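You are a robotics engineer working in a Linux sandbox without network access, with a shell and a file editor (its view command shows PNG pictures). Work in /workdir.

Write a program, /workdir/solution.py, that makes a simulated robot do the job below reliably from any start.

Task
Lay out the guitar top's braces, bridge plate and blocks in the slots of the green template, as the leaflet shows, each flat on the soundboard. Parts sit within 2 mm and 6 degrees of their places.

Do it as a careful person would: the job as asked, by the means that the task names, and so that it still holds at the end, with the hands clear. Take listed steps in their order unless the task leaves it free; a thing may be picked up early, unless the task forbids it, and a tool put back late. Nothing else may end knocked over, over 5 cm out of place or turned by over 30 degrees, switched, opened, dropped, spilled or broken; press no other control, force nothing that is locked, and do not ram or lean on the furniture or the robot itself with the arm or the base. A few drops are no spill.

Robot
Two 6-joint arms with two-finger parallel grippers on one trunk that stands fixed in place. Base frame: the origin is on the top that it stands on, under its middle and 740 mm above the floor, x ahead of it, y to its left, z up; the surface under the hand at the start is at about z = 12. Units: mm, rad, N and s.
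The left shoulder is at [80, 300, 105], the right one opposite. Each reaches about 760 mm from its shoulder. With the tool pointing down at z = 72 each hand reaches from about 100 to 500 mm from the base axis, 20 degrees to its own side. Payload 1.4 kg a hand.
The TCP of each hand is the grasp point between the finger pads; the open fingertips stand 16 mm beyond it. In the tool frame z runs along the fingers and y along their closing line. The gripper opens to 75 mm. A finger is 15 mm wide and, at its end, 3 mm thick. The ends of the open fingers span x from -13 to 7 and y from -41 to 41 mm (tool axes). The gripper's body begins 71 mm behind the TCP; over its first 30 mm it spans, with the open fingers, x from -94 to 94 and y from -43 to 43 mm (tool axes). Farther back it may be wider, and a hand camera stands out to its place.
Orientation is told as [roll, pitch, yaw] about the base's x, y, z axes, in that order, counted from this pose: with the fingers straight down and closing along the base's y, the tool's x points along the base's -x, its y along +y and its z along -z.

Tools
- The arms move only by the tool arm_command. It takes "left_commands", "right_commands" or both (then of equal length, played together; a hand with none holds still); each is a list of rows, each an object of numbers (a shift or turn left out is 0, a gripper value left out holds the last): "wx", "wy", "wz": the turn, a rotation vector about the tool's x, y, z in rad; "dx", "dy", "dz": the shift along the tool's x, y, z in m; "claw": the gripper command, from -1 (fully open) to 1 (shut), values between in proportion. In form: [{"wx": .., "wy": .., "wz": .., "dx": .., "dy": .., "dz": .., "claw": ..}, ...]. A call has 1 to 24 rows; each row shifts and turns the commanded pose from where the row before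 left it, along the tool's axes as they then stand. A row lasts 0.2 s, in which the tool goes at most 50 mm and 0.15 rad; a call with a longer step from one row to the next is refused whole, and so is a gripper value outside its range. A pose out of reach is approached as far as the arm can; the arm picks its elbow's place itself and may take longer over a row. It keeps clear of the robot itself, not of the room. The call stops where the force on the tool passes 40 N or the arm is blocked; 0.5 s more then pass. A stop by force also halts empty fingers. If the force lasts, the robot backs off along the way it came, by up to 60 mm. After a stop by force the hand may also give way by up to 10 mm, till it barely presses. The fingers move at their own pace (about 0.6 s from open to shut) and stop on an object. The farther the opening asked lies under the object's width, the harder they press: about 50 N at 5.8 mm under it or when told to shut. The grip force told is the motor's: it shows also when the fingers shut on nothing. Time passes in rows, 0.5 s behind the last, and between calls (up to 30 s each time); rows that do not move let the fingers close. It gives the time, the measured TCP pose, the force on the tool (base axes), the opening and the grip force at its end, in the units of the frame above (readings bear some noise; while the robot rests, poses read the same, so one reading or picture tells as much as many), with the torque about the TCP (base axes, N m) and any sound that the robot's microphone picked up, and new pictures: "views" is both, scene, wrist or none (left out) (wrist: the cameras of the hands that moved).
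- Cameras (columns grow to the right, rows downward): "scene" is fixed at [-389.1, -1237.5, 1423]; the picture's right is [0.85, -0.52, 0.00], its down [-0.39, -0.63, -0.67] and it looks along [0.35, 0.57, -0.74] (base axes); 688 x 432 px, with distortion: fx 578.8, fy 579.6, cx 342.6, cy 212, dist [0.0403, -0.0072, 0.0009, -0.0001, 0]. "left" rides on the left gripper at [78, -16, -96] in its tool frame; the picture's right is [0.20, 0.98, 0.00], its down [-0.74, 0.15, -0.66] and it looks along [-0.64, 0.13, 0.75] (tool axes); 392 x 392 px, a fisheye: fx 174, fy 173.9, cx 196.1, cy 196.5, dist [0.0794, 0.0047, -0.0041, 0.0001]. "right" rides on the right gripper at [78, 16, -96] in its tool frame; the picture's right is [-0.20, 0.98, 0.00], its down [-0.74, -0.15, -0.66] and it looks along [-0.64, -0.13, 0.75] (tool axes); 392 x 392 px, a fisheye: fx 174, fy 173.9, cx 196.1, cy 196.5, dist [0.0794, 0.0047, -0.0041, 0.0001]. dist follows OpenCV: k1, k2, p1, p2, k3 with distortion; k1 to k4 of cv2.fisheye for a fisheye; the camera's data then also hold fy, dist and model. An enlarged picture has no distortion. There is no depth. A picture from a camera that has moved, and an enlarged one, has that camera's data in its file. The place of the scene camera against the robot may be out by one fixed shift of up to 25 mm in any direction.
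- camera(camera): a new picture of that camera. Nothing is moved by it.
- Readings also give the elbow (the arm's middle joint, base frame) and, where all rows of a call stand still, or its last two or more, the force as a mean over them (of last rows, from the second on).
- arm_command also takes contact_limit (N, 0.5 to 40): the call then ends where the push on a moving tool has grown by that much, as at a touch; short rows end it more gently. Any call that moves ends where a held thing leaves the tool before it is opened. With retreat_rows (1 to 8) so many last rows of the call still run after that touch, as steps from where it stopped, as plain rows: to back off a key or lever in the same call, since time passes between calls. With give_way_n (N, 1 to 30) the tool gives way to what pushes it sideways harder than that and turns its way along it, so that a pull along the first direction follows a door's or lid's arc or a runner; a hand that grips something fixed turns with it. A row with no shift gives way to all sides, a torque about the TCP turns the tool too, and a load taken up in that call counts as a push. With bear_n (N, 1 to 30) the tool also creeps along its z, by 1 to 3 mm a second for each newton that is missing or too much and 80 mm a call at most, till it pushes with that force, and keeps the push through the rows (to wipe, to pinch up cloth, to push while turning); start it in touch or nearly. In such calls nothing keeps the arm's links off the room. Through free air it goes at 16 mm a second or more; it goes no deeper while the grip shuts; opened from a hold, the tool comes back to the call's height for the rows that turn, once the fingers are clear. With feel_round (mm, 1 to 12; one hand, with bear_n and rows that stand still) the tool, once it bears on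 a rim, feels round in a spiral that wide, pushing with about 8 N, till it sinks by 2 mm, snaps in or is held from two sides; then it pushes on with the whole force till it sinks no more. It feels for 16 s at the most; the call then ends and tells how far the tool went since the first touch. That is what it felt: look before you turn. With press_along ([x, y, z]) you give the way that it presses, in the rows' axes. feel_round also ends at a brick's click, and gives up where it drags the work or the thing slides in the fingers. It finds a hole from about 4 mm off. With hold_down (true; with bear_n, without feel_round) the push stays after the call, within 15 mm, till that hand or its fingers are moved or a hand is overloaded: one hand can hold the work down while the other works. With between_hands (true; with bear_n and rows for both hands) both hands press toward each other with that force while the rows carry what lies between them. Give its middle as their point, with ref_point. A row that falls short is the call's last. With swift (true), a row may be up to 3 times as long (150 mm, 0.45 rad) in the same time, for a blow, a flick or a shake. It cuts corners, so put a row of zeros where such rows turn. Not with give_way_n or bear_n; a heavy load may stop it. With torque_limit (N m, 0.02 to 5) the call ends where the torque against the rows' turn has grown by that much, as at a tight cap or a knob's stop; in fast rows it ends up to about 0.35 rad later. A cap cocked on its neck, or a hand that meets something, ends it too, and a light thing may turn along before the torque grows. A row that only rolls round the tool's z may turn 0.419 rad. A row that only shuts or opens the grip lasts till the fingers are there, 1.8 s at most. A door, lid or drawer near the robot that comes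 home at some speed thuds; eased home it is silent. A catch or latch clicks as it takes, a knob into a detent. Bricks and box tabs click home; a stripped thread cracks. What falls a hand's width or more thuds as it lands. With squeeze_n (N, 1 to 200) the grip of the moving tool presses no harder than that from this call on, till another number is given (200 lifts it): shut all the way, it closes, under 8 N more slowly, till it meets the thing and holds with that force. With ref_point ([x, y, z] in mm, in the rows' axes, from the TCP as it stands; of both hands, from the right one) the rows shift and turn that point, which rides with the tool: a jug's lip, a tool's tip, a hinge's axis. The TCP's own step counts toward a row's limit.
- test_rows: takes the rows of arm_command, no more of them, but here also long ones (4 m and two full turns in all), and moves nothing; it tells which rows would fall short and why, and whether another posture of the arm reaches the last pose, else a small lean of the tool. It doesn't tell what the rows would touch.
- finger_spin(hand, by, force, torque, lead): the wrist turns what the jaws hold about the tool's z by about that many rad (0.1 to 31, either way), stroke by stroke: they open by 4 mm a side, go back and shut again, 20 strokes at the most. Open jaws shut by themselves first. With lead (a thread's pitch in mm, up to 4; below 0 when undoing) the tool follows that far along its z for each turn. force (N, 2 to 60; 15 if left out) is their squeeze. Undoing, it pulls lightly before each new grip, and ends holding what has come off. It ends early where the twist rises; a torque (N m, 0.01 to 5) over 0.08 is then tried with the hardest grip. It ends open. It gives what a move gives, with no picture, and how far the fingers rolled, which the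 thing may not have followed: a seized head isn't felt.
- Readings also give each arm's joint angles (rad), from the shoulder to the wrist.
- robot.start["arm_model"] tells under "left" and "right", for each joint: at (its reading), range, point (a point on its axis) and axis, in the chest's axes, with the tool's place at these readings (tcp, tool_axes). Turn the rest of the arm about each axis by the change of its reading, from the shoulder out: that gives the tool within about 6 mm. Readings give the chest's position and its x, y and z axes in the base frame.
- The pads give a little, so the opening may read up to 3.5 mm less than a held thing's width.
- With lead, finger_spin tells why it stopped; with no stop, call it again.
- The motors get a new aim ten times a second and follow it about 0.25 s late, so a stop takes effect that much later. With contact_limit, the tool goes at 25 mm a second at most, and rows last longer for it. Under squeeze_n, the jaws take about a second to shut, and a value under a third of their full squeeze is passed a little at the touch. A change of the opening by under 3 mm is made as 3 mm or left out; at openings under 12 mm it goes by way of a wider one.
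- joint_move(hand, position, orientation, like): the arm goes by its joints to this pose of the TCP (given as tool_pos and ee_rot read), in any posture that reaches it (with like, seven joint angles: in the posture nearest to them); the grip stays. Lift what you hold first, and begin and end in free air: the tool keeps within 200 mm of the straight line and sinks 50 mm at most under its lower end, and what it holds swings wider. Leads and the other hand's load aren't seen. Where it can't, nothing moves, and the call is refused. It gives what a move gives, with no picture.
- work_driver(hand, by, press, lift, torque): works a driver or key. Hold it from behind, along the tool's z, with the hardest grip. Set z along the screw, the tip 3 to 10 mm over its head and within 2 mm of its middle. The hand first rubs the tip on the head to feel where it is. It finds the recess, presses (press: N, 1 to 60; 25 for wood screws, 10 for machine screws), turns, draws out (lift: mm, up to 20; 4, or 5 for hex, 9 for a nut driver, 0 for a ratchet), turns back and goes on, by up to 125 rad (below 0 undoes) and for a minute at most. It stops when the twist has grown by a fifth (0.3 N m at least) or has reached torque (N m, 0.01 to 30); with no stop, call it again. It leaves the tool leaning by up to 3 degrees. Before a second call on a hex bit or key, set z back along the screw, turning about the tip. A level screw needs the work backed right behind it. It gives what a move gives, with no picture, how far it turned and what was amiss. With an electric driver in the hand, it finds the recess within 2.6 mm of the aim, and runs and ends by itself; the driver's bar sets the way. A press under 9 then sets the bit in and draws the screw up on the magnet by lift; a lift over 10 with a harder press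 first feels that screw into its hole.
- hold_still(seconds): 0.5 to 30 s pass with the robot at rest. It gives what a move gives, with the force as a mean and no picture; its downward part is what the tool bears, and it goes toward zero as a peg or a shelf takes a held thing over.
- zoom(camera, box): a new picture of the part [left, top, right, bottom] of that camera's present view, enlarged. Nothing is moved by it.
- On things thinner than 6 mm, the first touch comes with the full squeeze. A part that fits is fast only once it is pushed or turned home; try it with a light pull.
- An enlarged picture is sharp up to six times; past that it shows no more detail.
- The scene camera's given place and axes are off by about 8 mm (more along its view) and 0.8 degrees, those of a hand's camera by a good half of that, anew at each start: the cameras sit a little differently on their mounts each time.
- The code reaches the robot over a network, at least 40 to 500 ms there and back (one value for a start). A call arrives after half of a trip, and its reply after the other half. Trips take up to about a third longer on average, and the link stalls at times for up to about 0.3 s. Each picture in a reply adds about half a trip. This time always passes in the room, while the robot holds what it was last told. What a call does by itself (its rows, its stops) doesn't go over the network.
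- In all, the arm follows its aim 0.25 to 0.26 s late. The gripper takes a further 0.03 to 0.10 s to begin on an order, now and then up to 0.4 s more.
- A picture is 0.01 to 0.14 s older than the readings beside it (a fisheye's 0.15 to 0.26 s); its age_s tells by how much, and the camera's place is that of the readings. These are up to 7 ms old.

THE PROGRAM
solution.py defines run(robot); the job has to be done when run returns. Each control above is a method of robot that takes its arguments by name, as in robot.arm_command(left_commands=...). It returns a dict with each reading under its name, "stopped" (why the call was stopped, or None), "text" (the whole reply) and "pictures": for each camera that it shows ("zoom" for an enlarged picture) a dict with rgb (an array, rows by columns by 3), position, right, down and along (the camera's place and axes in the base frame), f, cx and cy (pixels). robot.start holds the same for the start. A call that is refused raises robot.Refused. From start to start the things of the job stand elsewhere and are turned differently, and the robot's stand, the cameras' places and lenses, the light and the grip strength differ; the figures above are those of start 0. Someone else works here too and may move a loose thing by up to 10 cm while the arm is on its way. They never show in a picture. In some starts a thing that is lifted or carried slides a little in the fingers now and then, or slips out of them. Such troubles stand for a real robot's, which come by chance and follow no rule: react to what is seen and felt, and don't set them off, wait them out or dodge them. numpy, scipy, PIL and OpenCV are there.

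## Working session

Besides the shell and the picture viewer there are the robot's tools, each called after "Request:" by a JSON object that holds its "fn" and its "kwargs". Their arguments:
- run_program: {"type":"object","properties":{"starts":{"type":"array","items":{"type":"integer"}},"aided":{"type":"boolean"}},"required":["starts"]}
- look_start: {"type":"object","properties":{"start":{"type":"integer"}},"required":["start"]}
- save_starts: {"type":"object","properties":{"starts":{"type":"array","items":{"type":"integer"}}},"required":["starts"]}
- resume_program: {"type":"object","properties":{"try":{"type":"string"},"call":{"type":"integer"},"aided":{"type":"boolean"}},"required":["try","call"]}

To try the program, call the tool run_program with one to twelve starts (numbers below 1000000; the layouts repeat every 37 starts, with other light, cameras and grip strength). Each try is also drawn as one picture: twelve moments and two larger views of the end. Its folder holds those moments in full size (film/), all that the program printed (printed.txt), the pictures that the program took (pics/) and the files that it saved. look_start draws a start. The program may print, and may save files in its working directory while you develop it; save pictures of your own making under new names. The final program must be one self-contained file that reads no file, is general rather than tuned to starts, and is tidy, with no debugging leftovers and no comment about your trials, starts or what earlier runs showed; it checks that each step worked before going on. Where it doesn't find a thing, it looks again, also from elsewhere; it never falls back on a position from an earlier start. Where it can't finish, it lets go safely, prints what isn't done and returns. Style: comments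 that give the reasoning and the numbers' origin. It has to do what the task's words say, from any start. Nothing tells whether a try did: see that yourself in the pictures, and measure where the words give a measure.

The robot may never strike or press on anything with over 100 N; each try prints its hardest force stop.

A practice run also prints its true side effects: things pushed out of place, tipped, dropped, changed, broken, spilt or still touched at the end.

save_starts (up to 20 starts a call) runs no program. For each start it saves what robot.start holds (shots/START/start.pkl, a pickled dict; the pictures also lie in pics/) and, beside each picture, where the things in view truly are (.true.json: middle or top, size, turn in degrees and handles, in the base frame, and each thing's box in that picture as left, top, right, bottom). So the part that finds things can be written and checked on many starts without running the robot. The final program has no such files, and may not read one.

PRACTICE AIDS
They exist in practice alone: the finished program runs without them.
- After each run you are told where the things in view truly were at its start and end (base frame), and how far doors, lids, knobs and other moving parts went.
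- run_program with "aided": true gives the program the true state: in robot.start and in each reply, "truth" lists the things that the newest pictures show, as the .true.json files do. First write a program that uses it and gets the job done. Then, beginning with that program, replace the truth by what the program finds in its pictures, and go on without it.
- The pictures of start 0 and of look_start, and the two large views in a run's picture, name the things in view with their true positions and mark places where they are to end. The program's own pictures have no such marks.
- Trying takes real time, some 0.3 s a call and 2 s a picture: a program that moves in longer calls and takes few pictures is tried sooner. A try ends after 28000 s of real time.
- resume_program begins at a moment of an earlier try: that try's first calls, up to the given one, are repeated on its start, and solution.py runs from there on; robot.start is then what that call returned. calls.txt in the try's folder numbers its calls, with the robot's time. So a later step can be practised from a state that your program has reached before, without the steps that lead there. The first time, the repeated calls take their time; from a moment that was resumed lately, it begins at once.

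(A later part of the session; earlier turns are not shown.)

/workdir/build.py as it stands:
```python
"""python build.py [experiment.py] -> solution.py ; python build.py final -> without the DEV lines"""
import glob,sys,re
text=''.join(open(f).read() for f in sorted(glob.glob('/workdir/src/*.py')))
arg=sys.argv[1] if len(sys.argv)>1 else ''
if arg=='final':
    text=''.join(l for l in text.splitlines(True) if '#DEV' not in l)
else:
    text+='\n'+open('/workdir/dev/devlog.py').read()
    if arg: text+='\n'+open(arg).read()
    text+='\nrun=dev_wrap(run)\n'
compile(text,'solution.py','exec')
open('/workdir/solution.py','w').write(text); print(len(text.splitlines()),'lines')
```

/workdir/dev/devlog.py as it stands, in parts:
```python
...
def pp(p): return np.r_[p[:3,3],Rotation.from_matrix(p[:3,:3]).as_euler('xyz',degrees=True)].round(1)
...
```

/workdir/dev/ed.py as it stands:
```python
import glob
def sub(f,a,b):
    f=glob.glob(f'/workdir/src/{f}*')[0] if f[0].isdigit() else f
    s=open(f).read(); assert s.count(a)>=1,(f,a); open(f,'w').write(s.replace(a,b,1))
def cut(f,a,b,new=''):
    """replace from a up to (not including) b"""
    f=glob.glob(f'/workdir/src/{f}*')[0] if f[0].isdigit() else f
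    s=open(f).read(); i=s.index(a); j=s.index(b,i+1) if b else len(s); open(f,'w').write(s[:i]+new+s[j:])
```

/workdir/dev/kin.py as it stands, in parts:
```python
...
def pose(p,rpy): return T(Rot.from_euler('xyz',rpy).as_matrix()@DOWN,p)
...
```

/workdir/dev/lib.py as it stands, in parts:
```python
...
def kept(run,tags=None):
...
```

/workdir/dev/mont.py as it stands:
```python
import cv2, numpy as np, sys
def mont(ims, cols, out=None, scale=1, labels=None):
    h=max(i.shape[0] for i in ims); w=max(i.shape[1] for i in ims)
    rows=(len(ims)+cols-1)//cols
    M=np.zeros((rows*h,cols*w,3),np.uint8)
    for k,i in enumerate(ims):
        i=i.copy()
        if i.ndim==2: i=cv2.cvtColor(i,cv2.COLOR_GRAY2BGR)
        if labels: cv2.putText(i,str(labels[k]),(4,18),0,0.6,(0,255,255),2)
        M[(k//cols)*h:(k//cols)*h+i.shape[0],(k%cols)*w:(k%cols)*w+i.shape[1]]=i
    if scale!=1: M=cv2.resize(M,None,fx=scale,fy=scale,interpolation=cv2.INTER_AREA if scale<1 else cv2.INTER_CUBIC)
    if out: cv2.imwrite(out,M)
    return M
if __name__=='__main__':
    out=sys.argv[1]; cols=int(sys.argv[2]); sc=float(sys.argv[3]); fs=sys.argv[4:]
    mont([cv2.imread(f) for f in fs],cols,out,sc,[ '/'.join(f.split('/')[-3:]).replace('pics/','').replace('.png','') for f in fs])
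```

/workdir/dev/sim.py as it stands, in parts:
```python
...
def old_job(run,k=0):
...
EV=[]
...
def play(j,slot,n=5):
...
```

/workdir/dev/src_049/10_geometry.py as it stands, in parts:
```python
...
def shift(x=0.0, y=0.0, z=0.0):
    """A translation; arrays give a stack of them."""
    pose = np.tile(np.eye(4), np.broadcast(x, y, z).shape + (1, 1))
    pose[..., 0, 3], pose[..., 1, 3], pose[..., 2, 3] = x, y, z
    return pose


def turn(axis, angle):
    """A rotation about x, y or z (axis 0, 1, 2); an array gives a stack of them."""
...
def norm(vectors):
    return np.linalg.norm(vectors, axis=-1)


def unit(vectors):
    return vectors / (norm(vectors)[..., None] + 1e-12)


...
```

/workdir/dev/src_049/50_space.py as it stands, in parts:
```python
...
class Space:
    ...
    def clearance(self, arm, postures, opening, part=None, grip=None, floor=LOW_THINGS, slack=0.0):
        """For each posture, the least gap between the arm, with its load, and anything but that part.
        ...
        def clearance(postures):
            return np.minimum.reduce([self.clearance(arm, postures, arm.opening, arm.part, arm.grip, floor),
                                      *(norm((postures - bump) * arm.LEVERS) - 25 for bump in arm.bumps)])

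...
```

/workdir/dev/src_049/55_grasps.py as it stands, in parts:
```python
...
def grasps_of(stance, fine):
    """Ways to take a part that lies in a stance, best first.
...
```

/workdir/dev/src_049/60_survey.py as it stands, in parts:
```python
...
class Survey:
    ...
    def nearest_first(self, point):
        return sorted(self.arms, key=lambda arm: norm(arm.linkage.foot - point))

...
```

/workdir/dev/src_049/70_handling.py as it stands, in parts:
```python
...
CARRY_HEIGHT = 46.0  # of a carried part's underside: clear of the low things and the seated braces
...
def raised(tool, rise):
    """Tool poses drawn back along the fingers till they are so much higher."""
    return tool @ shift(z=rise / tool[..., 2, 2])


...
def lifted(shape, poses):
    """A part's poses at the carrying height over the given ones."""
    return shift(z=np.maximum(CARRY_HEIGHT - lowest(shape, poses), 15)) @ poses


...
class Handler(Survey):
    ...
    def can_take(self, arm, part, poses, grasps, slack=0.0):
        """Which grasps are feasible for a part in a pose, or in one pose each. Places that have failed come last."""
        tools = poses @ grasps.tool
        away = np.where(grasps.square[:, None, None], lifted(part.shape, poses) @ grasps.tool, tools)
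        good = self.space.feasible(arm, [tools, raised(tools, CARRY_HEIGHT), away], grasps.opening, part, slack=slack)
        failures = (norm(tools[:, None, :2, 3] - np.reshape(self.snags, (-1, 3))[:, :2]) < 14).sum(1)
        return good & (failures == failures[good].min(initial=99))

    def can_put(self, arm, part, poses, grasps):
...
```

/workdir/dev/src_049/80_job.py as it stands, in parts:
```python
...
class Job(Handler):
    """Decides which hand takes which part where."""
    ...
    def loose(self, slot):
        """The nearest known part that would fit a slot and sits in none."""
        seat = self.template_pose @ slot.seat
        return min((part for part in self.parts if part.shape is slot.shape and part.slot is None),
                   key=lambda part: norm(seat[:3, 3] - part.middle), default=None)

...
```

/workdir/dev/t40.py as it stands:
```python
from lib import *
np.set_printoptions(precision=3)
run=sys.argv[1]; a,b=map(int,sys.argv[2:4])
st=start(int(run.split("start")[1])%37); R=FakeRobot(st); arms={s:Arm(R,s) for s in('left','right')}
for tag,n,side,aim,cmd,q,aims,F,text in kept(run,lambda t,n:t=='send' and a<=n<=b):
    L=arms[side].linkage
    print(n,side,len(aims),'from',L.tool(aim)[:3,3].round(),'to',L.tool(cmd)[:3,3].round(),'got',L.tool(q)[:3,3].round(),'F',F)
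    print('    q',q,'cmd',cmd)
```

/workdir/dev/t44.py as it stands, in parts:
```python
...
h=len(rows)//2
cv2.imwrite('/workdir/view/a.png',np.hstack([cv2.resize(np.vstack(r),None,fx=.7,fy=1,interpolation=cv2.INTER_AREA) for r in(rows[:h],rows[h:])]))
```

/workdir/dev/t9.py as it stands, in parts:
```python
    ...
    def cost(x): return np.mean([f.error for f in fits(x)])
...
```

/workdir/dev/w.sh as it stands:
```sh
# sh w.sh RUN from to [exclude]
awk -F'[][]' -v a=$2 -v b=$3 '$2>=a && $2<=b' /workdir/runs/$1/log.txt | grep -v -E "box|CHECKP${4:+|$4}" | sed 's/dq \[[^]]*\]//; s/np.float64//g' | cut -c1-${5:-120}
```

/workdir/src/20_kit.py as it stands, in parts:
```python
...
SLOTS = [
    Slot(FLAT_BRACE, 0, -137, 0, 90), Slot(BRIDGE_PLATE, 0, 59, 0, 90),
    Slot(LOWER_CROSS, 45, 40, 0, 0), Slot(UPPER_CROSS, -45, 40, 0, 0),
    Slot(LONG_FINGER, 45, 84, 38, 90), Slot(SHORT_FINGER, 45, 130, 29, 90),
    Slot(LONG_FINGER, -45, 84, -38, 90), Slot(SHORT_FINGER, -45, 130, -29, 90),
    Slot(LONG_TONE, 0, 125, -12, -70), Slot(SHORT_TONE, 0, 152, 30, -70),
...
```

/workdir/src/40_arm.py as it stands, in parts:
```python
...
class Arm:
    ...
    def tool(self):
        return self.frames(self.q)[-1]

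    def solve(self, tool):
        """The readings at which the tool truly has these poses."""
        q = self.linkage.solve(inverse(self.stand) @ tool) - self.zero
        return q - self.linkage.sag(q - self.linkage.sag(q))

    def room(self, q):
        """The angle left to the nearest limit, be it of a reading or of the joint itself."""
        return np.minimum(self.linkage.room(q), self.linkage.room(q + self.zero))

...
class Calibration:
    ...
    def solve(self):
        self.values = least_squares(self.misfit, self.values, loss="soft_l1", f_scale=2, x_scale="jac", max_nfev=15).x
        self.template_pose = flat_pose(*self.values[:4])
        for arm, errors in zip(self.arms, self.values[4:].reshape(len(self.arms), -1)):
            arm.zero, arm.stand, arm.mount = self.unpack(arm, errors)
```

```bash
cd /workdir; sh dev/w.sh 049_start73 255 345 'box\|glide\|sight' 220 | head -70
```

```text
[258] sight right 0.79 610 [-1.89 -0.89 -0.61 -0.08 0.51 -0.19]
[262] sight right 0.85 407 [1.58 -0.34 -0.09 0.15 0.03 -0.32]
[262] track flat brace 0.93 84 [-0.2 0.1 0.3 -0.1 0. 0.1] z 15.21
[262] INSPECT flat brace 2 [0.2 0.3 0.3]
[262] ===== 1 bridge plate [430.7 -792.2 8. 0. -0.2 90.6]
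[263] SETBACK no way to move the bridge plate
[263] explore [430. -790. 0.]
[268] recognise red [425. -796. 20.] 105 [('bridge plate', 0.83, 0.95, [7.2, -0.5, -0.2]), ('bridge plate', 0.94, 0.88, [8.4, -0.3, 0.3])]
[268] ===== 1 bridge plate [430.8 -794. 7.2 -0.5 -0.2 90.7]
[269] SETBACK no way to move the bridge plate
[269] explore [430. -790. 0.]
[274] recognise red [427. -798. 20.] 107 [('bridge plate', 1.21, 0.88, [8.5, -0.6, 0.1]), ('bridge plate', 1.23, 0.86, [8.5, -0.8, -0.3])]
[274] ===== 1 bridge plate [431. -794.8 8.5 -0.6 0.1 90.5]
[275] SETBACK no way to move the bridge plate
[275] explore [430. -790. 0.]
[281] recognise red [429. -797. 20.] 107 [('bridge plate', 1.19, 0.82, [10.5, -0.4, -0.0]), ('bridge plate', 1.23, 0.82, [10.5, -0.1, 0.3])]
[281] ===== 1 bridge plate [430.7 -794.8 10.5 -0.4 -0. 90.5]
[282] SETBACK no way to move the bridge plate
[283] glide off [-0.6 -0.5 -0.5]  F [1.2 -9.5 1.4]
[285] explore [430. -790. 0.]
[290] recognise red [427. -796. 20.] 107 [('bridge plate', 1.45, 0.81, [10.9, -0.7, 3.2]), ('bridge plate', 1.47, 0.81, [11.0, -0.6, 3.3]), ('bridge plate', 1.47, 0.81, [11.0, -0.7, 3.3])]
[290] ===== 1 bridge plate [429.2 -793.8 10.9 -0.7 3.2 88.4]
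[291] plan relay bridge plate inf 5.39 right True 1.53 [22.9 -0. 16.8 180. 40. -0. ] 34.0 [220. -180. 0. 0. 0. 140.7]
[297] settle [-0.67 0.83 -0.31 -0.26 -0.05 0.05]
[298] track bridge plate 1.0 73 [1.3 -1.1 -3.7 0.5 -3.3 2.3] z 7.2
[299] glide off [-1.4 -0.1 2. ]  F [-7.61 7.79 -1.27]
[300] track bridge plate 1.0 73 [-0.4 0.8 -0.4 0.1 -0.3 -0.3] z 6.77
[301] glide off [0.1 0.1 2.8]  F [-8. 8. -1.2]
[302] glide off [-0.3 0.8 -0. ]  F [6.2 -5.3 1.1]
[303] glide off [-0.5 -0.1 1.1]  F [4.3 -4.3 1.4]
[304] glide off [-0.6 1.3 -0.4]  F [7.1 -6.4 0.4]
[305] glide off [-0.3 0.9 1. ]  F [1.8 -1.1 0. ]
[306] glide off [-0.2 0.7 0.9]  F [5.2 -4.5 1.2]
[307] glide off [-0.2 0.3 1.3]  F [1. -1.5 1. ]
[308] glide off [0.1 0.1 2.3]  F [-1.5 0.8 0.6]
[309] glide off [0.8 -0.3 3.3]  F [2.4 -1.8 1.4]
[310] glide off [0.7 0.5 3. ]  F [3.9 -3.2 0.2]
[311] glide off [-0.3 0.4 3. ]  F [6.2 -4.5 4.6]
[311] floor at -0.22 part 6.85 [0. 8.] rise 0.93 planned 6.86 True
[312] glide off [0.3 -0.1 2.8]  F [-7.1 6.8 -1.4]
[318] shut 32.8 [-0.8 0. -0.5 -0. 0.1 -0.1]
[320] track bridge plate 1.0 52 [-1.7 -0. 0.2 0. 0.2 0.4] z 42.36
[323] settle [-0.11 0.28 0.09 0.28 0.14 -0.19]
[324] glide off [1.7 1.4 -0.4]  F [-0.6 -0.7 1. ]
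[325] glide off [0.6 0.7 0.1]  F [1. 1.9 1. ]
[326] glide off [0.7 1.1 0.7]  F [0.7 -0.2 2.2]
[327] glide off [0.7 1.4 0.2]  F [0.5 -0.8 2.4]
[328] glide off [0.8 1.2 0.3]  F [0.2 -0.5 2.1]
[329] glide off [1.2 0.8 1.4]  F [-0.9 2.9 9.2]
[329] laid True [-0.5 -1.5 0.5 -0.3 0.2 -0.1]
[330] glide off [0.3 0.3 1. ]  F [-0.8 -2.4 -1. ]
[332] ===== 1 bridge plate [221.6 -179. 0.6 0. 0. 140.6]
[333] plan direct bridge plate 0.0 right [1. 0. 18. 180. 0. 180.]
[337] settle [0.58 -0.11 -0.63 -0.06 0.17 -0.19]
[338] track bridge plate 1.0 73 [-1.8 -0.7 0.8 -0. -0.1 0.4] z 1.45
[339] glide off [0.9 1.6 0.1]  F [-0.49 0.79 1.81]
[340] track bridge plate 1.0 73 [-0.6 0. 0.1 -0. -0. -0.2] z 1.52
[341] glide off [0.4 1.4 -0.4]  F [-0.8 -0.3 2.2]
[342] glide off [-0.1 1.1 -0.1]  F [-0.1 -0.6 1.5]
[343] glide off [-0.3 1. 0.9]  F [-0.1 1. 7.4]
[344] glide off [-0.5 1.1 2. ]  F [0.9 3.2 13.1]
[344] floor at 1.28 part 1.53 [0.] rise -0.25 planned 3.48 True
[345] glide off [-0.6 -0.1 0.4]  F [-0.5 0.7 -1.9]
```

```bash
cd /workdir/dev; sed -i 's/L.tool(aim)\[:3,3\].round()/L.tool(aim)[:3,3].round(1)/; s/L.tool(cmd)\[:3,3\].round()/L.tool(cmd)[:3,3].round(1)/; s/L.tool(q)\[:3,3\].round()/L.tool(q)[:3,3].round(1)/' t40.py; python t40.py 049_start76 476 499 | cut -c1-170; cat sim.py; ls ../runs/049_start73/cp
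```

```text
476 right 20 from [ 325.9 -699.8   85.3] to [ 490.9 -703.7   81. ] got [ 489.2 -700.7   81.7] F [-7.85  5.92 -1.89]
    q [-0.648  0.947  0.484  1.34  -0.119  1.942] cmd [-0.649  0.957  0.473  1.334 -0.126  1.958]
477 right 12 from [ 490.9 -703.7   81. ] to [ 489.3 -701.8   80.3] got [ 490.7 -703.3   82.9] F [-7.3  6.5 -1.8]
    q [-0.652  0.96   0.458  1.348 -0.114  1.95 ] cmd [-0.65   0.954  0.476  1.343 -0.117  1.949]
479 right 9 from [ 490.7 -703.3   82.9] to [ 499.  -714.8   49.3] got [ 496.7 -712.7   49.7] F [-0.25  0.3   2.01]
    q [-0.658  1.022  0.473  1.272 -0.115  1.951] cmd [-0.656  1.036  0.452  1.274 -0.125  1.961]
481 right 5 from [ 499.  -714.8   49.3] to [ 502.2 -717.6   38.9] got [ 498.6 -714.5   38.1] F [-7.8  7.1 -0.7]
    q [-0.658  1.045  0.472  1.254 -0.115  1.953] cmd [-0.66   1.064  0.438  1.259 -0.114  1.965]
482 right 4 from [ 502.2 -717.6   38.9] to [ 501.9 -717.5   38.4] got [ 498.5 -714.5   36.7] F [ 1.5 -0.5  0.4]
    q [-0.658  1.048  0.473  1.253 -0.116  1.952] cmd [-0.66   1.058  0.452  1.251 -0.113  1.965]
483 right 4 from [ 501.9 -717.5   38.4] to [ 501.8 -717.4   36.9] got [ 497.8 -715.6   33.7] F [ 7.3 -5.9  3.9]
    q [-0.661  1.046  0.488  1.239 -0.114  1.957] cmd [-0.66   1.057  0.46   1.244 -0.113  1.965]
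484 right 4 from [ 501.8 -717.4   36.9] to [ 501.8 -717.5   35.4] got [ 498.1 -715.2   33.4] F [ 4.5 -3.6  2.7]
    q [-0.66   1.046  0.489  1.238 -0.114  1.956] cmd [-0.66   1.057  0.466  1.238 -0.113  1.965]
485 right 4 from [ 501.8 -717.5   35.4] to [ 501.9 -717.4   33.9] got [ 497.9 -715.    33. ] F [ 5.4 -4.1  4.6]
    q [-0.66   1.044  0.495  1.234 -0.114  1.956] cmd [-0.66   1.057  0.472  1.232 -0.113  1.965]
486 right 4 from [ 501.9 -717.4   33.9] to [ 499.4 -715.3   33.1] got [ 498.  -714.9   33. ] F [-5.   3.4 -0.7]
    q [-0.659  1.045  0.494  1.235 -0.115  1.957] cmd [-0.659  1.06   0.461  1.257 -0.113  1.965]
487 right 4 from [ 499.4 -715.3   33.1] to [ 499.3 -715.2   33.6] got [ 498.  -714.9   33. ] F [-4.65  3.42 -0.5 ]
    q [-0.659  1.045  0.494  1.235 -0.115  1.957] cmd [-0.659  1.06   0.46   1.258 -0.113  1.965]
488 right 4 from [ 499.3 -715.2   33.6] to [ 499.3 -715.2   34.2] got [ 498.1 -715.2   35. ] F [-5.04  4.   -0.38]
    q [-0.66   1.046  0.483  1.245 -0.114  1.959] cmd [-0.659  1.06   0.458  1.26  -0.113  1.965]
489 right 4 from [ 499.3 -715.2   34.2] to [ 499.2 -715.2   33.5] got [ 498.3 -714.8   34.6] F [ 0.54 -0.07  0.95]
    q [-0.659  1.048  0.48   1.247 -0.116  1.958] cmd [-0.659  1.06   0.461  1.257 -0.113  1.965]
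490 right 4 from [ 499.2 -715.2   33.5] to [ 499.3 -715.3   33.1] got [ 497.9 -715.2   34.5] F [-1.56  0.99  0.86]
    q [-0.66   1.048  0.482  1.246 -0.116  1.959] cmd [-0.659  1.06   0.463  1.256 -0.113  1.965]
491 right 4 from [ 499.3 -715.3   33.1] to [ 499.3 -715.2   32.8] got [ 497.  -714.5   32.8] F [ 2.96 -1.53  3.61]
    q [-0.66   1.045  0.491  1.242 -0.117  1.958] cmd [-0.659  1.059  0.465  1.254 -0.113  1.965]
492 right 4 from [ 499.3 -715.2   32.8] to [ 499.3 -715.2   33.4] got [ 497.  -714.5   32.8] F [ 1.09 -0.59  2.27]
    q [-0.66   1.045  0.491  1.242 -0.117  1.958] cmd [-0.659  1.06   0.462  1.257 -0.113  1.965]
493 right 4 from [ 499.3 -715.2   33.4] to [ 499.3 -715.1   34. ] got [ 497.2 -714.3   33. ] F [-4.02  3.52 -0.54]
    q [-0.659  1.042  0.498  1.237 -0.116  1.959] cmd [-0.659  1.06   0.459  1.26  -0.113  1.965]
494 right 4 from [ 499.3 -715.1   34. ] to [ 499.3 -715.1   34.6] got [ 497.2 -714.4   33.1] F [-3.89  3.41 -0.71]
    q [-0.66   1.042  0.496  1.238 -0.116  1.959] cmd [-0.659  1.06   0.457  1.262 -0.113  1.965]
495 right 4 from [ 499.3 -715.1   34.6] to [ 499.3 -715.1   35. ] got [ 497.8 -714.1   34.8] F [-7.09  5.25 -1.12]
    q [-0.658  1.041  0.494  1.24  -0.117  1.959] cmd [-0.659  1.06   0.455  1.263 -0.113  1.965]
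496 right 4 from [ 499.3 -715.1   35. ] to [ 499.3 -715.1   34.5] got [ 497.7 -714.7   35.5] F [-6.93  5.79 -0.77]
    q [-0.659  1.042  0.489  1.243 -0.117  1.959] cmd [-0.659  1.06   0.457  1.261 -0.113  1.965]
497 right 3 from [ 499.3 -715.1   34.5] to [ 499.3 -715.1   34.5] got [ 502.  -718.6   39.7] F [-7.87  7.1   1.94]
    q [-0.66   1.046  0.476  1.227 -0.117  1.964] cmd [-0.659  1.06   0.457  1.261 -0.113  1.965]
498 right 3 from [ 502.  -718.6   39.7] to [ 499.3 -715.1   34.5] got [ 500.7 -716.7   38.7] F [-8.2  6.2 -0.6]
    q [-0.658  1.055  0.456  1.254 -0.12   1.963] cmd [-0.659  1.06   0.457  1.261 -0.113  1.965]
499 right 4 from [ 499.3 -715.1   34.5] to [ 501.9 -718.5   42.3] got [ 501.6 -717.1   43.9] F [-8.4  5.9 -1.5]
    q [-0.657  1.051  0.446  1.259 -0.123  1.962] cmd [-0.656  1.053  0.453  1.245 -0.129  1.955]
from lib import *
def old_job(run,k=0):
    d=glob.glob(f'/workdir/runs/{run}')[0]
    cps=sorted(int(os.path.basename(c)[:-4]) for c in glob.glob(d+'/cp/*.pkl'))
    o=load_checkpoint(f'{d}/cp/{cps[k]}.pkl',FakeRobot(None))[0]
    if hasattr(o,'spilt'): return o
    j=Job(FakeRobot(rstart(run)))
    for a,b in zip(j.arms,o.arms):
        for n in 'zero stand mount finger_mount q aim goal opening'.split(): setattr(a,n,getattr(b,n))
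    j.calibration=o.calibration; j.calibration.arms=j.arms; j.space.free_from=o.space.free_from; j.space.bare=o.bare; j.seen_from=o.seen_from
    j.space.refresh(j.template_pose)
    for p in o.parts: j.adopt(j.arms[0],Part(p.shape,p.pose))
    return j
def send(s,aims,opening=None,**k):
    s.q=s.aim=s.goal=np.array(s.goal)
    if opening is not None: s.opening=opening
    if s.part is not None: s.part.pose=s.tool@s.grip
Arm.send=send
def lower(s,tool,depth): s.glide(shift(z=-min(7,depth/2))@tool); return True
Arm.lower=lower
Job.track=lambda *a,**k:None; Job.view_part=lambda *a:None; Job.is_free=lambda *a:True; Job.is_home=lambda *a:True
Job.feel_floor=lambda s,arm,part,g: part.pose@g.tool
Job.sight_seat=lambda s,arm,seat:s.template_pose@seat
_pick=Job.pick
def pick(s,arm,part,g):
    arm.open_to=lambda o: send(arm,None,o or g.stance.width-1); _pick(s,arm,part,g)
Job.pick=pick
import lib
EV=[]
def mylog(*a):
    if a[0]=='plan relay': EV.append(f'r{a[4][0]}{a[3]:.0f}'+('' if a[5] else '*')+('L' if a[8]>35 else ''))
    if a[0]=='plan direct': EV.append(f'd{a[3][0]}{a[2]:.1f}')
    if a[0]=='plan handover': EV.append(f'h{a[2]}')
lib.log=mylog
def play(j,slot,n=5):
    for _ in range(n):
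        p=j.loose(slot)
        if p is None: EV.append('none'); break
        try:
            if j.advance(p,slot): p.pose=j.nearest_seat(p,slot); p.slot=slot; break
        except Setback as e:
            EV.append(f'<{e}>'); j.free_hands()
            if 'no hand' in str(e) or 'no way' in str(e): break
    else: EV.append('FAIL')
    r=''.join(EV); EV.clear(); return r
if __name__=='__main__':
    for d in sorted(glob.glob(f'/workdir/runs/{sys.argv[1]}')):
        run=d.split('/')[-1]; j=old_job(run); t=time.time()
        print(run,' '.join(f'{i}:'+play(j,s) for i,s in enumerate(SLOTS)),round(time.time()-t),flush=True)
1015.pkl
179.pkl
214.pkl
263.pkl
269.pkl
275.pkl
282.pkl
291.pkl
333.pkl
374.pkl
412.pkl
456.pkl
500.pkl
544.pkl
564.pkl
597.pkl
657.pkl
710.pkl
749.pkl
795.pkl
845.pkl
886.pkl
924.pkl
947.pkl
984.pkl
index.txt
```

```bash
cd /workdir/dev; cat > t60.py <<'E'
from sim import *
j=old_job('049_start73',2)
p=j.loose(SLOTS[1]); arm=j.arms[1]
print(pp(p.pose),arm.zero.round(3),arm.linkage.low.round(2),arm.linkage.high.round(2))
for st in p.stances:
    g=grasps_of(st,False); tools=p.pose@g.tool
    q=arm.solve(tools); r=arm.room(q)
    r2=arm.room(arm.solve(raised(tools,CARRY_HEIGHT))); r3=arm.room(arm.solve(lifted(p.shape,p.pose)@g.tool))
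    print(len(g),(r>0.05).sum(),((r>0.05)&(r2>0.05)).sum(),((r>0.05)&(r2>0.05)&(r3>0.05)).sum())
    for i in np.argsort(-r)[:400]:
        if g.square[i] and r[i]>-0.1:
            c=j.space.clearance(arm,q[i:i+1],g.opening[i:i+1],p,floor=-5)
            print(pp(g.tool[i]),'cost',g.cost[i].round(1),'room',r[i].round(2),r2[i].round(2),r3[i].round(2),'clear',c.round(1),q[i].round(2))
for o in j.parts:
    if norm(o.middle-p.middle)<200: print(o.shape.name,pp(o.pose))
E
python t60.py | cut -c1-200 | head -60
```

```text
[ 430.7 -792.2    8.     0.    -0.2   90.6] [ 0.   -0.01 -0.01 -0.04  0.01 -0.02] [-2.58 -1.54  0.3  -1.3  -1.54 -2.06] [3.02 2.06 2.81 1.78 1.54 2.06]
252 22 22 18
[ 32.5  -0.   14.9 180.   55.   -0. ] cost 2.9 room 0.72 0.81 0.64 clear [-26.7] [-0.76  0.84  1.03  0.52 -0.66 -0.51]
[ 25.9  -0.   14.9 180.   55.   -0. ] cost 2.8 room 0.69 0.82 0.6 clear [-26.7] [-0.77  0.86  1.    0.53 -0.65 -0.51]
[ 19.2  -0.   14.9 180.   55.   -0. ] cost 2.8 room 0.65 0.82 0.56 clear [-26.7] [-0.78  0.88  0.96  0.54 -0.64 -0.5 ]
[ 12.5  -0.   14.9 180.   55.   -0. ] cost 2.8 room 0.61 0.82 0.52 clear [-26.7] [-0.79  0.9   0.92  0.55 -0.64 -0.49]
[ 31.6  -0.   15.6 180.   50.   -0. ] cost 2.4 room 0.58 0.73 0.48 clear [-14.3] [-0.78  0.88  0.89  0.7  -0.6  -0.55]
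[  5.9  -0.   14.9 180.   55.   -0. ] cost 2.8 room 0.58 0.79 0.48 clear [-26.8] [-0.79  0.92  0.89  0.57 -0.63 -0.48]
[ 24.9  -0.   15.6 180.   50.   -0. ] cost 2.4 room 0.54 0.71 0.44 clear [-14.3] [-0.78  0.9   0.85  0.71 -0.59 -0.54]
[ -0.8   0.   14.9 180.   55.   -0. ] cost 2.8 room 0.53 0.77 0.44 clear [-26.8] [-0.8   0.94  0.84  0.58 -0.62 -0.48]
[ 18.3  -0.   15.6 180.   50.   -0. ] cost 2.3 room 0.5 0.68 0.39 clear [-14.3] [-0.79  0.92  0.81  0.72 -0.59 -0.53]
[ -7.5   0.   14.9 180.   55.   -0. ] cost 2.9 room 0.49 0.74 0.39 clear [-26.8] [-0.81  0.96  0.8   0.6  -0.62 -0.47]
[ 11.6  -0.   15.6 180.   50.   -0. ] cost 2.3 room 0.46 0.64 0.34 clear [-14.3] [-0.8   0.95  0.77  0.74 -0.58 -0.53]
[ 30.6  -0.   16.3 180.   45.   -0. ] cost 2.0 room 0.42 0.55 0.28 clear [-2.] [-0.79  0.94  0.73  0.87 -0.54 -0.58]
[  4.9  -0.   15.6 180.   50.   -0. ] cost 2.3 room 0.41 0.61 0.28 clear [-14.4] [-0.81  0.97  0.72  0.76 -0.58 -0.52]
[ 23.9  -0.   16.3 180.   45.   -0. ] cost 1.9 room 0.37 0.51 0.22 clear [-2.] [-0.8   0.97  0.68  0.89 -0.53 -0.57]
[ -1.7   0.   15.6 180.   50.   -0. ] cost 2.4 room 0.36 0.58 0.22 clear [-14.4] [-0.82  1.    0.67  0.78 -0.57 -0.51]
[ 17.3  -0.   16.3 180.   45.   -0. ] cost 1.9 room 0.32 0.48 0.15 clear [-2.1] [-0.81  1.    0.62  0.91 -0.53 -0.56]
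[ -8.4   0.   15.6 180.   50.   -0. ] cost 2.4 room 0.3 0.54 0.15 clear [-14.4] [-0.83  1.03  0.61  0.8  -0.56 -0.5 ]
[ 10.6  -0.   16.3 180.   45.   -0. ] cost 1.9 room 0.26 0.43 0.07 clear [-2.1] [-0.82  1.03  0.57  0.94 -0.52 -0.55]
[ 29.5  -0.   16.8 180.   40.   -0. ] cost 1.6 room 0.2 0.32 -0.04 clear [10.] [-0.81  1.04  0.51  1.07 -0.48 -0.6 ]
[  3.9  -0.   16.3 180.   45.   -0. ] cost 1.9 room 0.19 0.39 -0.03 clear [-2.1] [-0.83  1.07  0.5   0.97 -0.52 -0.55]
[ 22.9  -0.   16.8 180.   40.   -0. ] cost 1.5 room 0.12 0.27 -0.24 clear [10.] [-0.82  1.08  0.43  1.11 -0.47 -0.59]
[ -2.7   0.   16.3 180.   45.   -0. ] cost 1.9 room 0.11 0.34 -0.22 clear [-2.1] [-0.84  1.11  0.42  1.   -0.51 -0.54]
[ 16.2  -0.   16.8 180.   40.   -0. ] cost 1.5 room 0.03 0.22 -0.31 clear [9.9] [-0.83  1.12  0.34  1.15 -0.47 -0.58]
[ -9.4   0.   16.3 180.   45.   -0. ] cost 2.0 room 0.02 0.29 -0.31 clear [-2.2] [-0.84  1.16  0.33  1.04 -0.51 -0.53]
[  9.5  -0.   16.8 180.   40.   -0. ] cost 1.5 room -0.09 0.15 -0.31 clear [9.9] [-0.84  1.19  0.22  1.2  -0.46 -0.57]
upper cross brace [ 359.1 -700.3    1.9   -0.3   -0.6   -0.5]
long tone bar [ 313.7 -739.8    2.7   -0.     0.4  175.8]
long finger brace [ 365.  -891.2    3.    -0.3    0.    74.1]
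bridge plate [ 430.7 -792.2    8.     0.    -0.2   90.6]
```

```bash
cd /workdir; PYTHONPATH=dev python - <<'E'
from ed import *
sub('70','''        """Which grasps are feasible for a part in a pose, or in one pose each. Places that have failed come last."""
        tools = poses @ grasps.tool
        away = np.where(grasps.square[:, None, None], lifted(part.shape, poses) @ grasps.tool, tools)
''','''        """Which grasps are feasible for a part in a pose, or in one pose each. Places that have failed come last.

        With slack, the hand may come closer to tall things, and need not be able to rise straight up.
        """
        tools, straight_up = poses @ grasps.tool, grasps.square & (slack == 0)
        away = np.where(straight_up[:, None, None], lifted(part.shape, poses) @ grasps.tool, tools)
''')
E
python build.py; cd dev; cat > t61.py <<'E'
from sim import *
# jittered layouts: which parts find no way
def drag(s,arm,part,tool,pulls): EV.append('R'); part.pose=shift(*pulls[-1]*[.4,.4,0])@part.pose
Job.drag=drag
rng=np.random.default_rng(int(sys.argv[2]))
for d in sorted(glob.glob(f'/workdir/runs/{sys.argv[1]}')):
    run=d.split('/')[-1]; j=old_job(run); t=time.time()
    for p in j.parts:
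        out=unit((p.middle-j.nearest_first(p.middle)[0].linkage.foot)*[1,1,0])
        p.pose=shift(*(5*out+rng.normal(0,2,3)*[1,1,0]))@p.pose@turn(2,rng.normal(0,0.02))
    print(run,' '.join(f'{i}:'+play(j,s,8) for i,s in enumerate(SLOTS)),round(time.time()-t),flush=True)
E
export OMP_NUM_THREADS=1; (timeout 560 python t61.py '049_*' 1 > /tmp/a.txt 2>&1 &  timeout 560 python t61.py '048_*' 1 > /tmp/b.txt 2>&1; wait); cat /tmp/a.txt /tmp/b.txt | cut -c1-260
```

```text
2645 lines
049_start101 0:rl3dr0.0 1:rr3dr0.0 2:rr4dr0.3 3:rr4dr0.2 4:dr0.4 5:dr0.9 6:rr6*dr0.1 7:dr0.5 8:Rrr5*dr0.0 9:dr0.1 10:dr0.0 11:rl3dr0.1 12:dr0.1 44
049_start105 0:rl3dl0.0 1:rr3dr0.0 2:dl1.8 3:rr4dr0.3 4:dr0.4 5:dr0.9 6:rl4Ldl0.1 7:dl0.2 8:dr0.0 9:dr0.0 10:dl0.0 11:rl4dl0.0 12:rl5dr0.2 26
049_start108 0:rr4dr0.0 1:rr4dr0.0 2:dr0.3 3:dr0.2 4:dr0.6 5:dr1.1 6:rl3dr0.0 7:rl5dr1.2 8:dr0.0 9:dr0.1 10:dr0.1 11:rl5dl0.6 12:dr0.6 28
049_start73 0:rr3dr0.0 1:rr5dr0.0 2:dr0.8 3:rr4dr0.7 4:dr1.2 5:dr1.5 6:rr6*dr0.0 7:dr0.0 8:dr0.4 9:dr1.0 10:dr0.0 11:rr4Ldr0.1 12:rl4dr0.6 21
049_start75 0:rl3dl0.0 1:rr4dr0.7 2:dl1.7 3:dr2.4 4:rl5*dl0.4 5:rr5*dl1.1 6:rr5Ldl0.1 7:dl0.1 8:dl0.0 9:dr1.0 10:rl6*dl0.3 11:dl0.1 12:rl6*dl0.0 61
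049_start76 0:rl4dr0.0 1:rr4dr0.0 2:dr0.2 3:rr4dr0.2 4:dr0.7 5:rr6*dr0.9 6:rr5dr0.3 7:rr4dr1.0 8:rr4*dr0.0 9:dr0.1 10:dr0.0 11:dr0.0 12:dr0.1 25
049_start77 0:rr4dr0.0 1:rr4dr0.0 2:dr0.3 3:rr6*dr0.4 4:rr4*rr4dr0.4 5:dr0.8 6:dr0.0 7:rl5dr1.0 8:dr0.0 9:dr0.0 10:dr0.3 11:dl0.6 12:dr0.8 24
049_start78 0:rl7*dl0.1 1:rr3dr0.0 2:dr0.2 3:dr0.2 4:rl4dr0.4 5:dr0.7 6:dr0.0 7:rl5dr1.0 8:dr0.8 9:dr0.0 10:dl0.4 11:rr7*dr0.0 12:rl4dr0.4 42
049_start79 0:rr3dr0.0 1:rr4dr0.0 2:dr0.8 3:dr0.3 4:dr0.4 5:dr0.9 6:dr0.0 7:dr0.0 8:Rrr6*dr0.1 9:dr0.2 10:dr0.0 11:dr0.0 12:rr5*dr0.2 21
049_start80 0:rr4dr0.0 1:rr3dr0.0 2:dr0.3 3:rr5*dr0.2 4:rr4dr0.2 5:dr0.8 6:dr0.8 7:dr1.8 8:dr0.0 9:dr0.0 10:dr0.0 11:rr4dl0.6 12:dr0.6 17
049_start81 0:rl4dr0.0 1:rr4dr0.0 2:dr0.3 3:dr0.2 4:RRrr6*dr0.4 5:dr0.9 6:dr1.4 7:dr0.0 8:dr0.1 9:dr0.2 10:dr0.0 11:rl4dr0.4 12:dr0.6 17
049_start97 0:rl3dr0.0 1:rr4dr0.0 2:rl4dr0.3 3:dr0.8 4:dr2.6 5:rr7*dr0.7 6:<no way to move the long finger brace> 7:rr3dr0.0 8:dr0.0 9:rr4*dr0.1 10:dr0.3 11:dr0.0 12:dr0.8 30
048_start57 0:rl4dl0.6 1:rr3dr0.0 2:rr5*dr0.2 3:dr1.0 4:dr0.8 5:dr0.9 6:dr0.0 7:dr1.0 8:dr0.0 9:dr0.0 10:dr0.0 11:dl1.0 12:rl4dr0.6 28
048_start58 0:rr4dr0.0 1:rr4dr0.0 2:dr0.3 3:rr4dr0.2 4:dr0.6 5:dr1.1 6:dr0.0 7:dr0.0 8:rr4dr0.1 9:dr0.1 10:dr0.0 11:dr0.2 12:dr0.4 18
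048_start59 0:rl3dr0.0 1:rr4dr0.0 2:dr0.3 3:dr2.3 4:dr1.1 5:dr0.9 6:dr0.6 7:rr5*dr0.0 8:dr0.0 9:dr0.1 10:dr0.0 11:rl5*dr0.0 12:dr0.2 20
048_start61 0:rr5dr0.0 1:rr3dr0.0 2:dr0.8 3:dr0.2 4:dr0.4 5:dr0.9 6:dr0.0 7:dr0.5 8:dr0.0 9:dr0.0 10:dr0.0 11:dl0.6 12:rl5*dr0.6 14
048_start62 0:rr4dr0.0 1:rr4dr0.0 2:rr5dr0.3 3:rr4dr0.2 4:rl4dr0.8 5:rr6*dr1.1 6:dr0.2 7:rl4dr0.5 8:dr0.0 9:dr0.0 10:dr0.0 11:rl5dr0.1 12:rl5*dr0.0 49
048_start63 0:rr4dr0.0 1:rr3dr0.0 2:dr0.3 3:rr4dr0.2 4:dr0.4 5:dr1.1 6:rr4Ldr0.0 7:dr1.2 8:dr0.0 9:rr4*dr0.0 10:dr0.0 11:rl4dl0.6 12:dr1.1 38
048_start65 0:rl4dr0.0 1:rr3dr0.0 2:dr1.2 3:rr4dr0.2 4:rl4dr0.6 5:dr0.6 6:rr6*dr0.0 7:rr6*dr1.0 8:dr0.0 9:dr0.0 10:dr0.8 11:rl5dl0.6 12:dr0.6 28
048_start66 0:rr5*dr0.0 1:rr4dr0.0 2:dr0.3 3:rr4dr0.2 4:dr0.6 5:rl5dr0.9 6:dr0.2 7:rr4dr1.0 8:dr0.0 9:dr0.0 10:dl1.3 11:dl0.6 12:dr1.1 22
048_start67 0:rr4dr0.0 1:rr4dr0.0 2:dr1.7 3:dr0.2 4:dr0.2 5:dr0.6 6:dr0.4 7:rl5dr1.6 8:dr0.0 9:dr0.0 10:dl1.3 11:dr0.0 12:dr0.8 19
048_start69 0:rl5*dl0.0 1:rr4dr0.4 2:dl0.8 3:dr0.6 4:dr1.1 5:rr5*dr1.1 6:dl0.0 7:rl4*dl0.0 8:dr0.1 9:dr0.1 10:dl0.0 11:none 12:none 28
048_start70 0:rl4dl0.1 1:rr3dr0.0 2:dr0.2 3:rr4*dr0.2 4:dr0.2 5:dr0.7 6:dr0.8 7:rl4dr1.0 8:dr0.0 9:dr0.0 10:dl0.4 11:dl0.1 12:dr0.6 29
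048_start72 0:rl3dl0.0 1:rr3dr0.1 2:dl0.9 3:rr4dr0.6 4:dr0.6 5:rr4dr0.8 6:dl0.0 7:dl0.0 8:dr0.1 9:dr0.1 10:dl0.0 11:dl0.0 12:rl5Ldl1.3 42
```

```bash
cd /workdir; grep -n "===== 6\|===== 7\|plan draw\|dragged\|drag touch" runs/049_start97/log.txt | cut -c1-200; echo; grep -n "recognise red\|explore\|===== 0\|===== 11\|===== 12\|FOUND" runs/048_start69/log.txt | cut -c1-220
```

```text
484:[565] ===== 6 long finger brace [617.2 -690.5 2.1 0.1 -0.3 -111.5]
486:[566] plan draw long finger brace right [614.3 -721. 16.4 -131. 20.9 -127.4] [-49.17 34.47 -0. ]
499:[578] drag touch [0.19 -0.64 -1.46] [-3.2 2.1 3.5]
501:[579] dragged [-45.26 31.27 1.72] [6.9 -4.7 -0.5]
505:[582] ===== 6 long finger brace [585.6 -665.2 0.1 0.1 -0. -126.1]
507:[583] plan draw long finger brace right [578.8 -691.7 16. -142.8 16.9 -137.1] [-56.29 39.11 -0. ]
522:[597] drag touch [0.02 -1.61 -1.58] [2.5 -1.7 6.2]
524:[599] dragged [-50.98 35.07 0.46] [6.8 -3.8 -0.2]
528:[602] ===== 6 long finger brace [546.1 -634.9 0.7 0.1 0. -131.4]
558:[638] ===== 6 long finger brace [333. -623.4 0.6 0. 0. -142. ]
607:[704] ===== 7 short finger brace [190.8 5.8 1.5 0. -0.1 -103.2]

30:[67] recognise red [413. -247. 20.] 104 [('bridge plate', 0.86, 0.97, [9.0, -0.4, 0.3]), ('bridge plate', 0.89, 0.97, [9.1, -0.3, 0.3])]
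47:[96] recognise red [393. 494. 20.] 161 [('end block', 2.57, 0.51, [-1.4, 0.1, -0.4]), ('end block', 2.58, 0.51, [-0.7, 0.1, -0.5]), ('end block', 2.85, 0.49, [8.8, 0.0, -0.5])]
60:[114] recognise red [389. 497. 20.] 185 [('end block', 2.64, 0.51, [-2.7, 0.2, -1.2]), ('end block', 2.68, 0.49, [-8.3, 0.2, -1.3]), ('end block', 2.69, 0.51, [0.8, -0.3, -0.3])]
62:[117] recognise red [381. 496. 20.] 159 [('end block', 2.81, 0.5, [8.0, -0.0, -0.3]), ('end block', 2.87, 0.47, [0.3, -0.0, -0.4]), ('end block', 2.52, 0.54, [22.8, -7.7, -49.6])]
64:[120] recognise red [390. 499. 20.] 190 [('end block', 2.63, 0.51, [1.8, -0.1, -0.7]), ('end block', 2.68, 0.51, [2.5, -0.3, -0.2]), ('end block', 2.76, 0.5, [9.7, -0.9, 0.7])]
70:[131] recognise red [408. 492. 20.] 164 [('end block', 2.81, 0.49, [7.1, -0.3, -1.2]), ('end block', 2.84, 0.49, [-0.9, -0.3, 0.4]), ('end block', 2.89, 0.49, [-12.7, -0.5, 2.7])]
72:[134] recognise red [326. 885. 20.] 101 [('end block', 3.27, 0.36, [3.4, 1.4, 0.5]), ('neck block', 3.29, 0.36, [2.6, 0.2, 0.2]), ('end block', 3.32, 0.35, [6.6, 0.6, -0.6])]
74:[141] recognise red [338. 877. 20.] 105 [('neck block', 2.99, 0.49, [27.2, -1.3, -6.3]), ('end block', 3.12, 0.46, [2.3, 69.7, 12.7]), ('neck block', 3.29, 0.37, [11.5, 89.8, -0.1])]
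75:[145] explore [50. 790. 0.]
76:[147] explore [670. 580. 0.]
77:[149] explore [190. 80. 0.]
78:[151] explore [80. -330. 0.]
79:[153] explore [80. -470. 0.]
80:[157] explore [400. -470. 0.]
81:[159] explore [730. -260. 0.]
82:[161] explore [730. -480. 0.]
83:[163] explore [730. 180. 0.]
84:[167] explore [740. 320. 0.]
85:[169] explore [650. 740. 0.]
86:[171] explore [720. -30. 0.]
87:[175] explore [50. 0. 0.]
88:[177] explore [740. 110. 0.]
89:[181] explore [730. -60. 0.]
90:[185] explore [50. 360. 0.]
91:[188] explore [50. 980. 0.]
92:[190] explore [700. 640. 0.]
94:[195] recognise red [325. 889. 20.] 103 [('neck block', 3.19, 0.38, [5.1, 0.8, 0.1]), ('neck block', 2.87, 0.46, [4.4, -4.1, -28.1]), ('end block', 3.42, 0.35, [6.0, 7.4, 2.3])]
95:[200] FOUND long tone bar [-1. -3. 2.] 0 [0.1 -0.6]
96:[200] FOUND long finger brace [-2. 0. 1.] 0 [0.1 -0.4]
97:[200] FOUND bridge plate [-2. -1. 1.] 0 [-0.4 0.3]
98:[200] FOUND upper cross brace [1. -4. 3.] 0 [-0.2 -0.6]
99:[200] FOUND short finger brace [-1. -2. 2.] 180 [0.1 -0.5]
100:[200] FOUND short tone bar [-0. -2. 4.] 179 [-0.1 -0.3]
101:[200] FOUND lower cross brace [-5. 1. 1.] 1 [0.2 -0.1]
102:[200] FOUND transverse bar [-4. 1. 1.] -179 [-0.2 0.3]
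103:[200] FOUND flat brace [-6. 1. 2.] 0 [-42.5 0.1]
104:[200] FOUND short finger brace [-4. 2. 2.] 180 [0. 0.5]
105:[200] FOUND long finger brace [-285. 705. 2.] 61 [0. -0.5]
106:[200] ===== 0 flat brace [239. 455.3 6.7 -42.5 0.1 -4.3]
129:[228] explore [240. 460. 0.]
135:[236] ===== 0 flat brace [239.8 457.4 5.5 -39.7 0.2 3.1]
167:[276] ===== 0 flat brace [232.4 541.7 1.4 0. 0. -174.1]
771:[893] recognise red [371. 459. 20.] 79 [('neck block', 0.45, 1.0, [12.4, 90.6, 0.3]), ('neck block', 1.47, 0.83, [11.5, 84.7, -1.8]), ('neck block', 1.51, 0.84, [11.4, 84.5, -1.3])]
773:[896] recognise red [384. 467. 20.] 196 [('end block', 0.95, 0.85, [1.2, 0.3, -0.1]), ('end block', 2.94, 0.54, [21.3, 47.7, -89.2]), ('neck block', 3.47, 0.37, [0.7, 0.6, 0.4])]
776:[899] recognise red [368. 468. 20.] 73 [('neck block', 0.36, 1.0, [12.9, 90.2, 0.2]), ('neck block', 3.64, 0.29, [-4.3, 0.1, -0.1]), ('neck block', 3.37, 0.35, [22.9, -147.2, -89.8])]
778:[902] recognise red [374. 462. 20.] 69 [('neck block', 0.22, 1.0, [14.0, 89.8, 0.2]), ('neck block', 2.77, 0.46, [-0.3, -0.2, -0.4])]
780:[902] ===== 11 neck block [360.6 489.5 14. 89.8 0.2 21.5]
810:[940] explore [380. 420. 0.]
814:[945] recognise red [384. 418. 20.] 84 [('neck block', 0.19, 1.0, [1.6, -0.2, -0.1]), ('neck block', 1.49, 0.81, [27.4, 128.6, -89.9]), ('neck block', 3.66, 0.31, [11.4, 89.4, -0.1])]
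815:[945] ===== 11 neck block [376.3 422.1 1.6 -0.2 -0.1 52.8]
871:[991] ===== 12 end block [425.8 494.7 1.2 0.3 -0.1 45.1]
```

```bash
cd /workdir/dev; sed -n 1,60p lib.py | cut -c1-200; cat > t62.py <<'E'
from lib import *
ims=[]
for e in kept('048_start69',lambda t,n:t=='recognise' and n in (96,114,117,120,131,893,896,899)):
    tag,n,view,points,wood,found,mask,floor,solids=e
    im=view.rgb.astype(np.uint8).copy()
    cs=cv2.findContours((mask>0.5).astype(np.uint8),cv2.RETR_LIST,cv2.CHAIN_APPROX_NONE)[0]; cv2.drawContours(im,cs,-1,(0,255,255),1)
    cv2.putText(im,str(n),(5,20),0,0.7,(255,255,255),2); ims.append(cv2.resize(im,(330,330)))
a=np.vstack([np.hstack(ims[:4]),np.hstack(ims[4:8])]); cv2.imwrite('/workdir/view/a.png',a[...,::-1])
E
rm -f ../view/a.png; python t62.py
```

```text
import glob,pickle,sys,json,time
sys.path.insert(0,'/workdir/dev')
for f in sorted(glob.glob('/workdir/src/*.py')):
    exec(compile(open(f).read(),f,'exec'))
from mont import mont
np.set_printoptions(suppress=True,linewidth=170,precision=2)
def start(s): return pickle.load(open(f'/workdir/shots/{s}/start.pkl','rb'))
def bgr(v,z=1):
    im=np.clip(v.rgb[...,::-1],0,255).astype(np.uint8).copy()
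    return im if z==1 else cv2.resize(im,None,fx=z,fy=z,interpolation=cv2.INTER_CUBIC)
def dots(im,px,col,z=1,r=0):
    for p in px:
        if np.isfinite(p).all() and abs(p).max()<1e4: cv2.circle(im,((p+.5)*z-.5).round().astype(int),r,col,-1)
def show_fit(target,v,pose,reach=1,z=2,im=None):
    im=bgr(v,z) if im is None else im
    P,n,px,sc=find_edges(target,v,pose,reach); u=v.project(place(pose,P)); ok=abs(dot(u-px,n))<3.5*np.hypot(.15,.1*sc)
    dots(im,u[ok],(255,0,0),z,1); dots(im,u[~ok],(0,0,255),z,1); dots(im,px[~ok],(0,255,255),z,0); return im
exec(open('/workdir/dev/devlog.py').read())
def log(*a): print(*[round(float(x),2) if isinstance(x,(float,np.floating)) else x for x in a])
def keep(*a): pass
def kept(run,tags=None):
    d=glob.glob(f'/workdir/runs/{run}')[0]; out=[]
    def fat(x):
        if isinstance(x,list): return [fat(y) for y in x]
        if isinstance(x,dict) and 'view' in x:
            v=View.__new__(View); v.__dict__.update(x['view']); v.rgb=cv2.imread(f"{d}/my/{v.number}.png")[...,::-1].astype(np.float32); return v
        if isinstance(x,dict) and 'shape' in x: return [s for s in SHAPES+[SPACER] if s.name==x['shape']][0]
        if isinstance(x,dict) and 'fit' in x: f=Fit(None); f.__dict__.update(x['fit']); return f
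        return x
    with open(d+'/kept.pkl','rb') as f:
        while True:
            try: tag,n,a=pickle.load(f)
            except EOFError: break
            if tags is None or (tags(tag,n) if callable(tags) else tag in tags): out.append((tag,n,*fat(a)))
    return out
def show_map(m):
    im=cv2.applyColorMap(np.clip(np.nan_to_num(m,posinf=400)/400*255,0,255).astype(np.uint8),cv2.COLORMAP_JET)[::-1,::-1]
    return cv2.resize(im,None,fx=3.39,fy=3.11,interpolation=cv2.INTER_NEAREST)
class FakeRobot:
    class Refused(Exception): pass
    def __init__(s,st): s.start=st
def rstart(run): return pickle.load(open(glob.glob(f'/workdir/runs/{run}')[0]+'/start.pkl','rb'))
def truth_of(s):
    T={}
    for f in glob.glob(f'/workdir/shots/{s}/pics/*.true.json'):
        for t in json.load(open(f))['things']:
            if 'centre' in t: T[t['name'],tuple(t['centre'])]=t
    return list(T.values())
```

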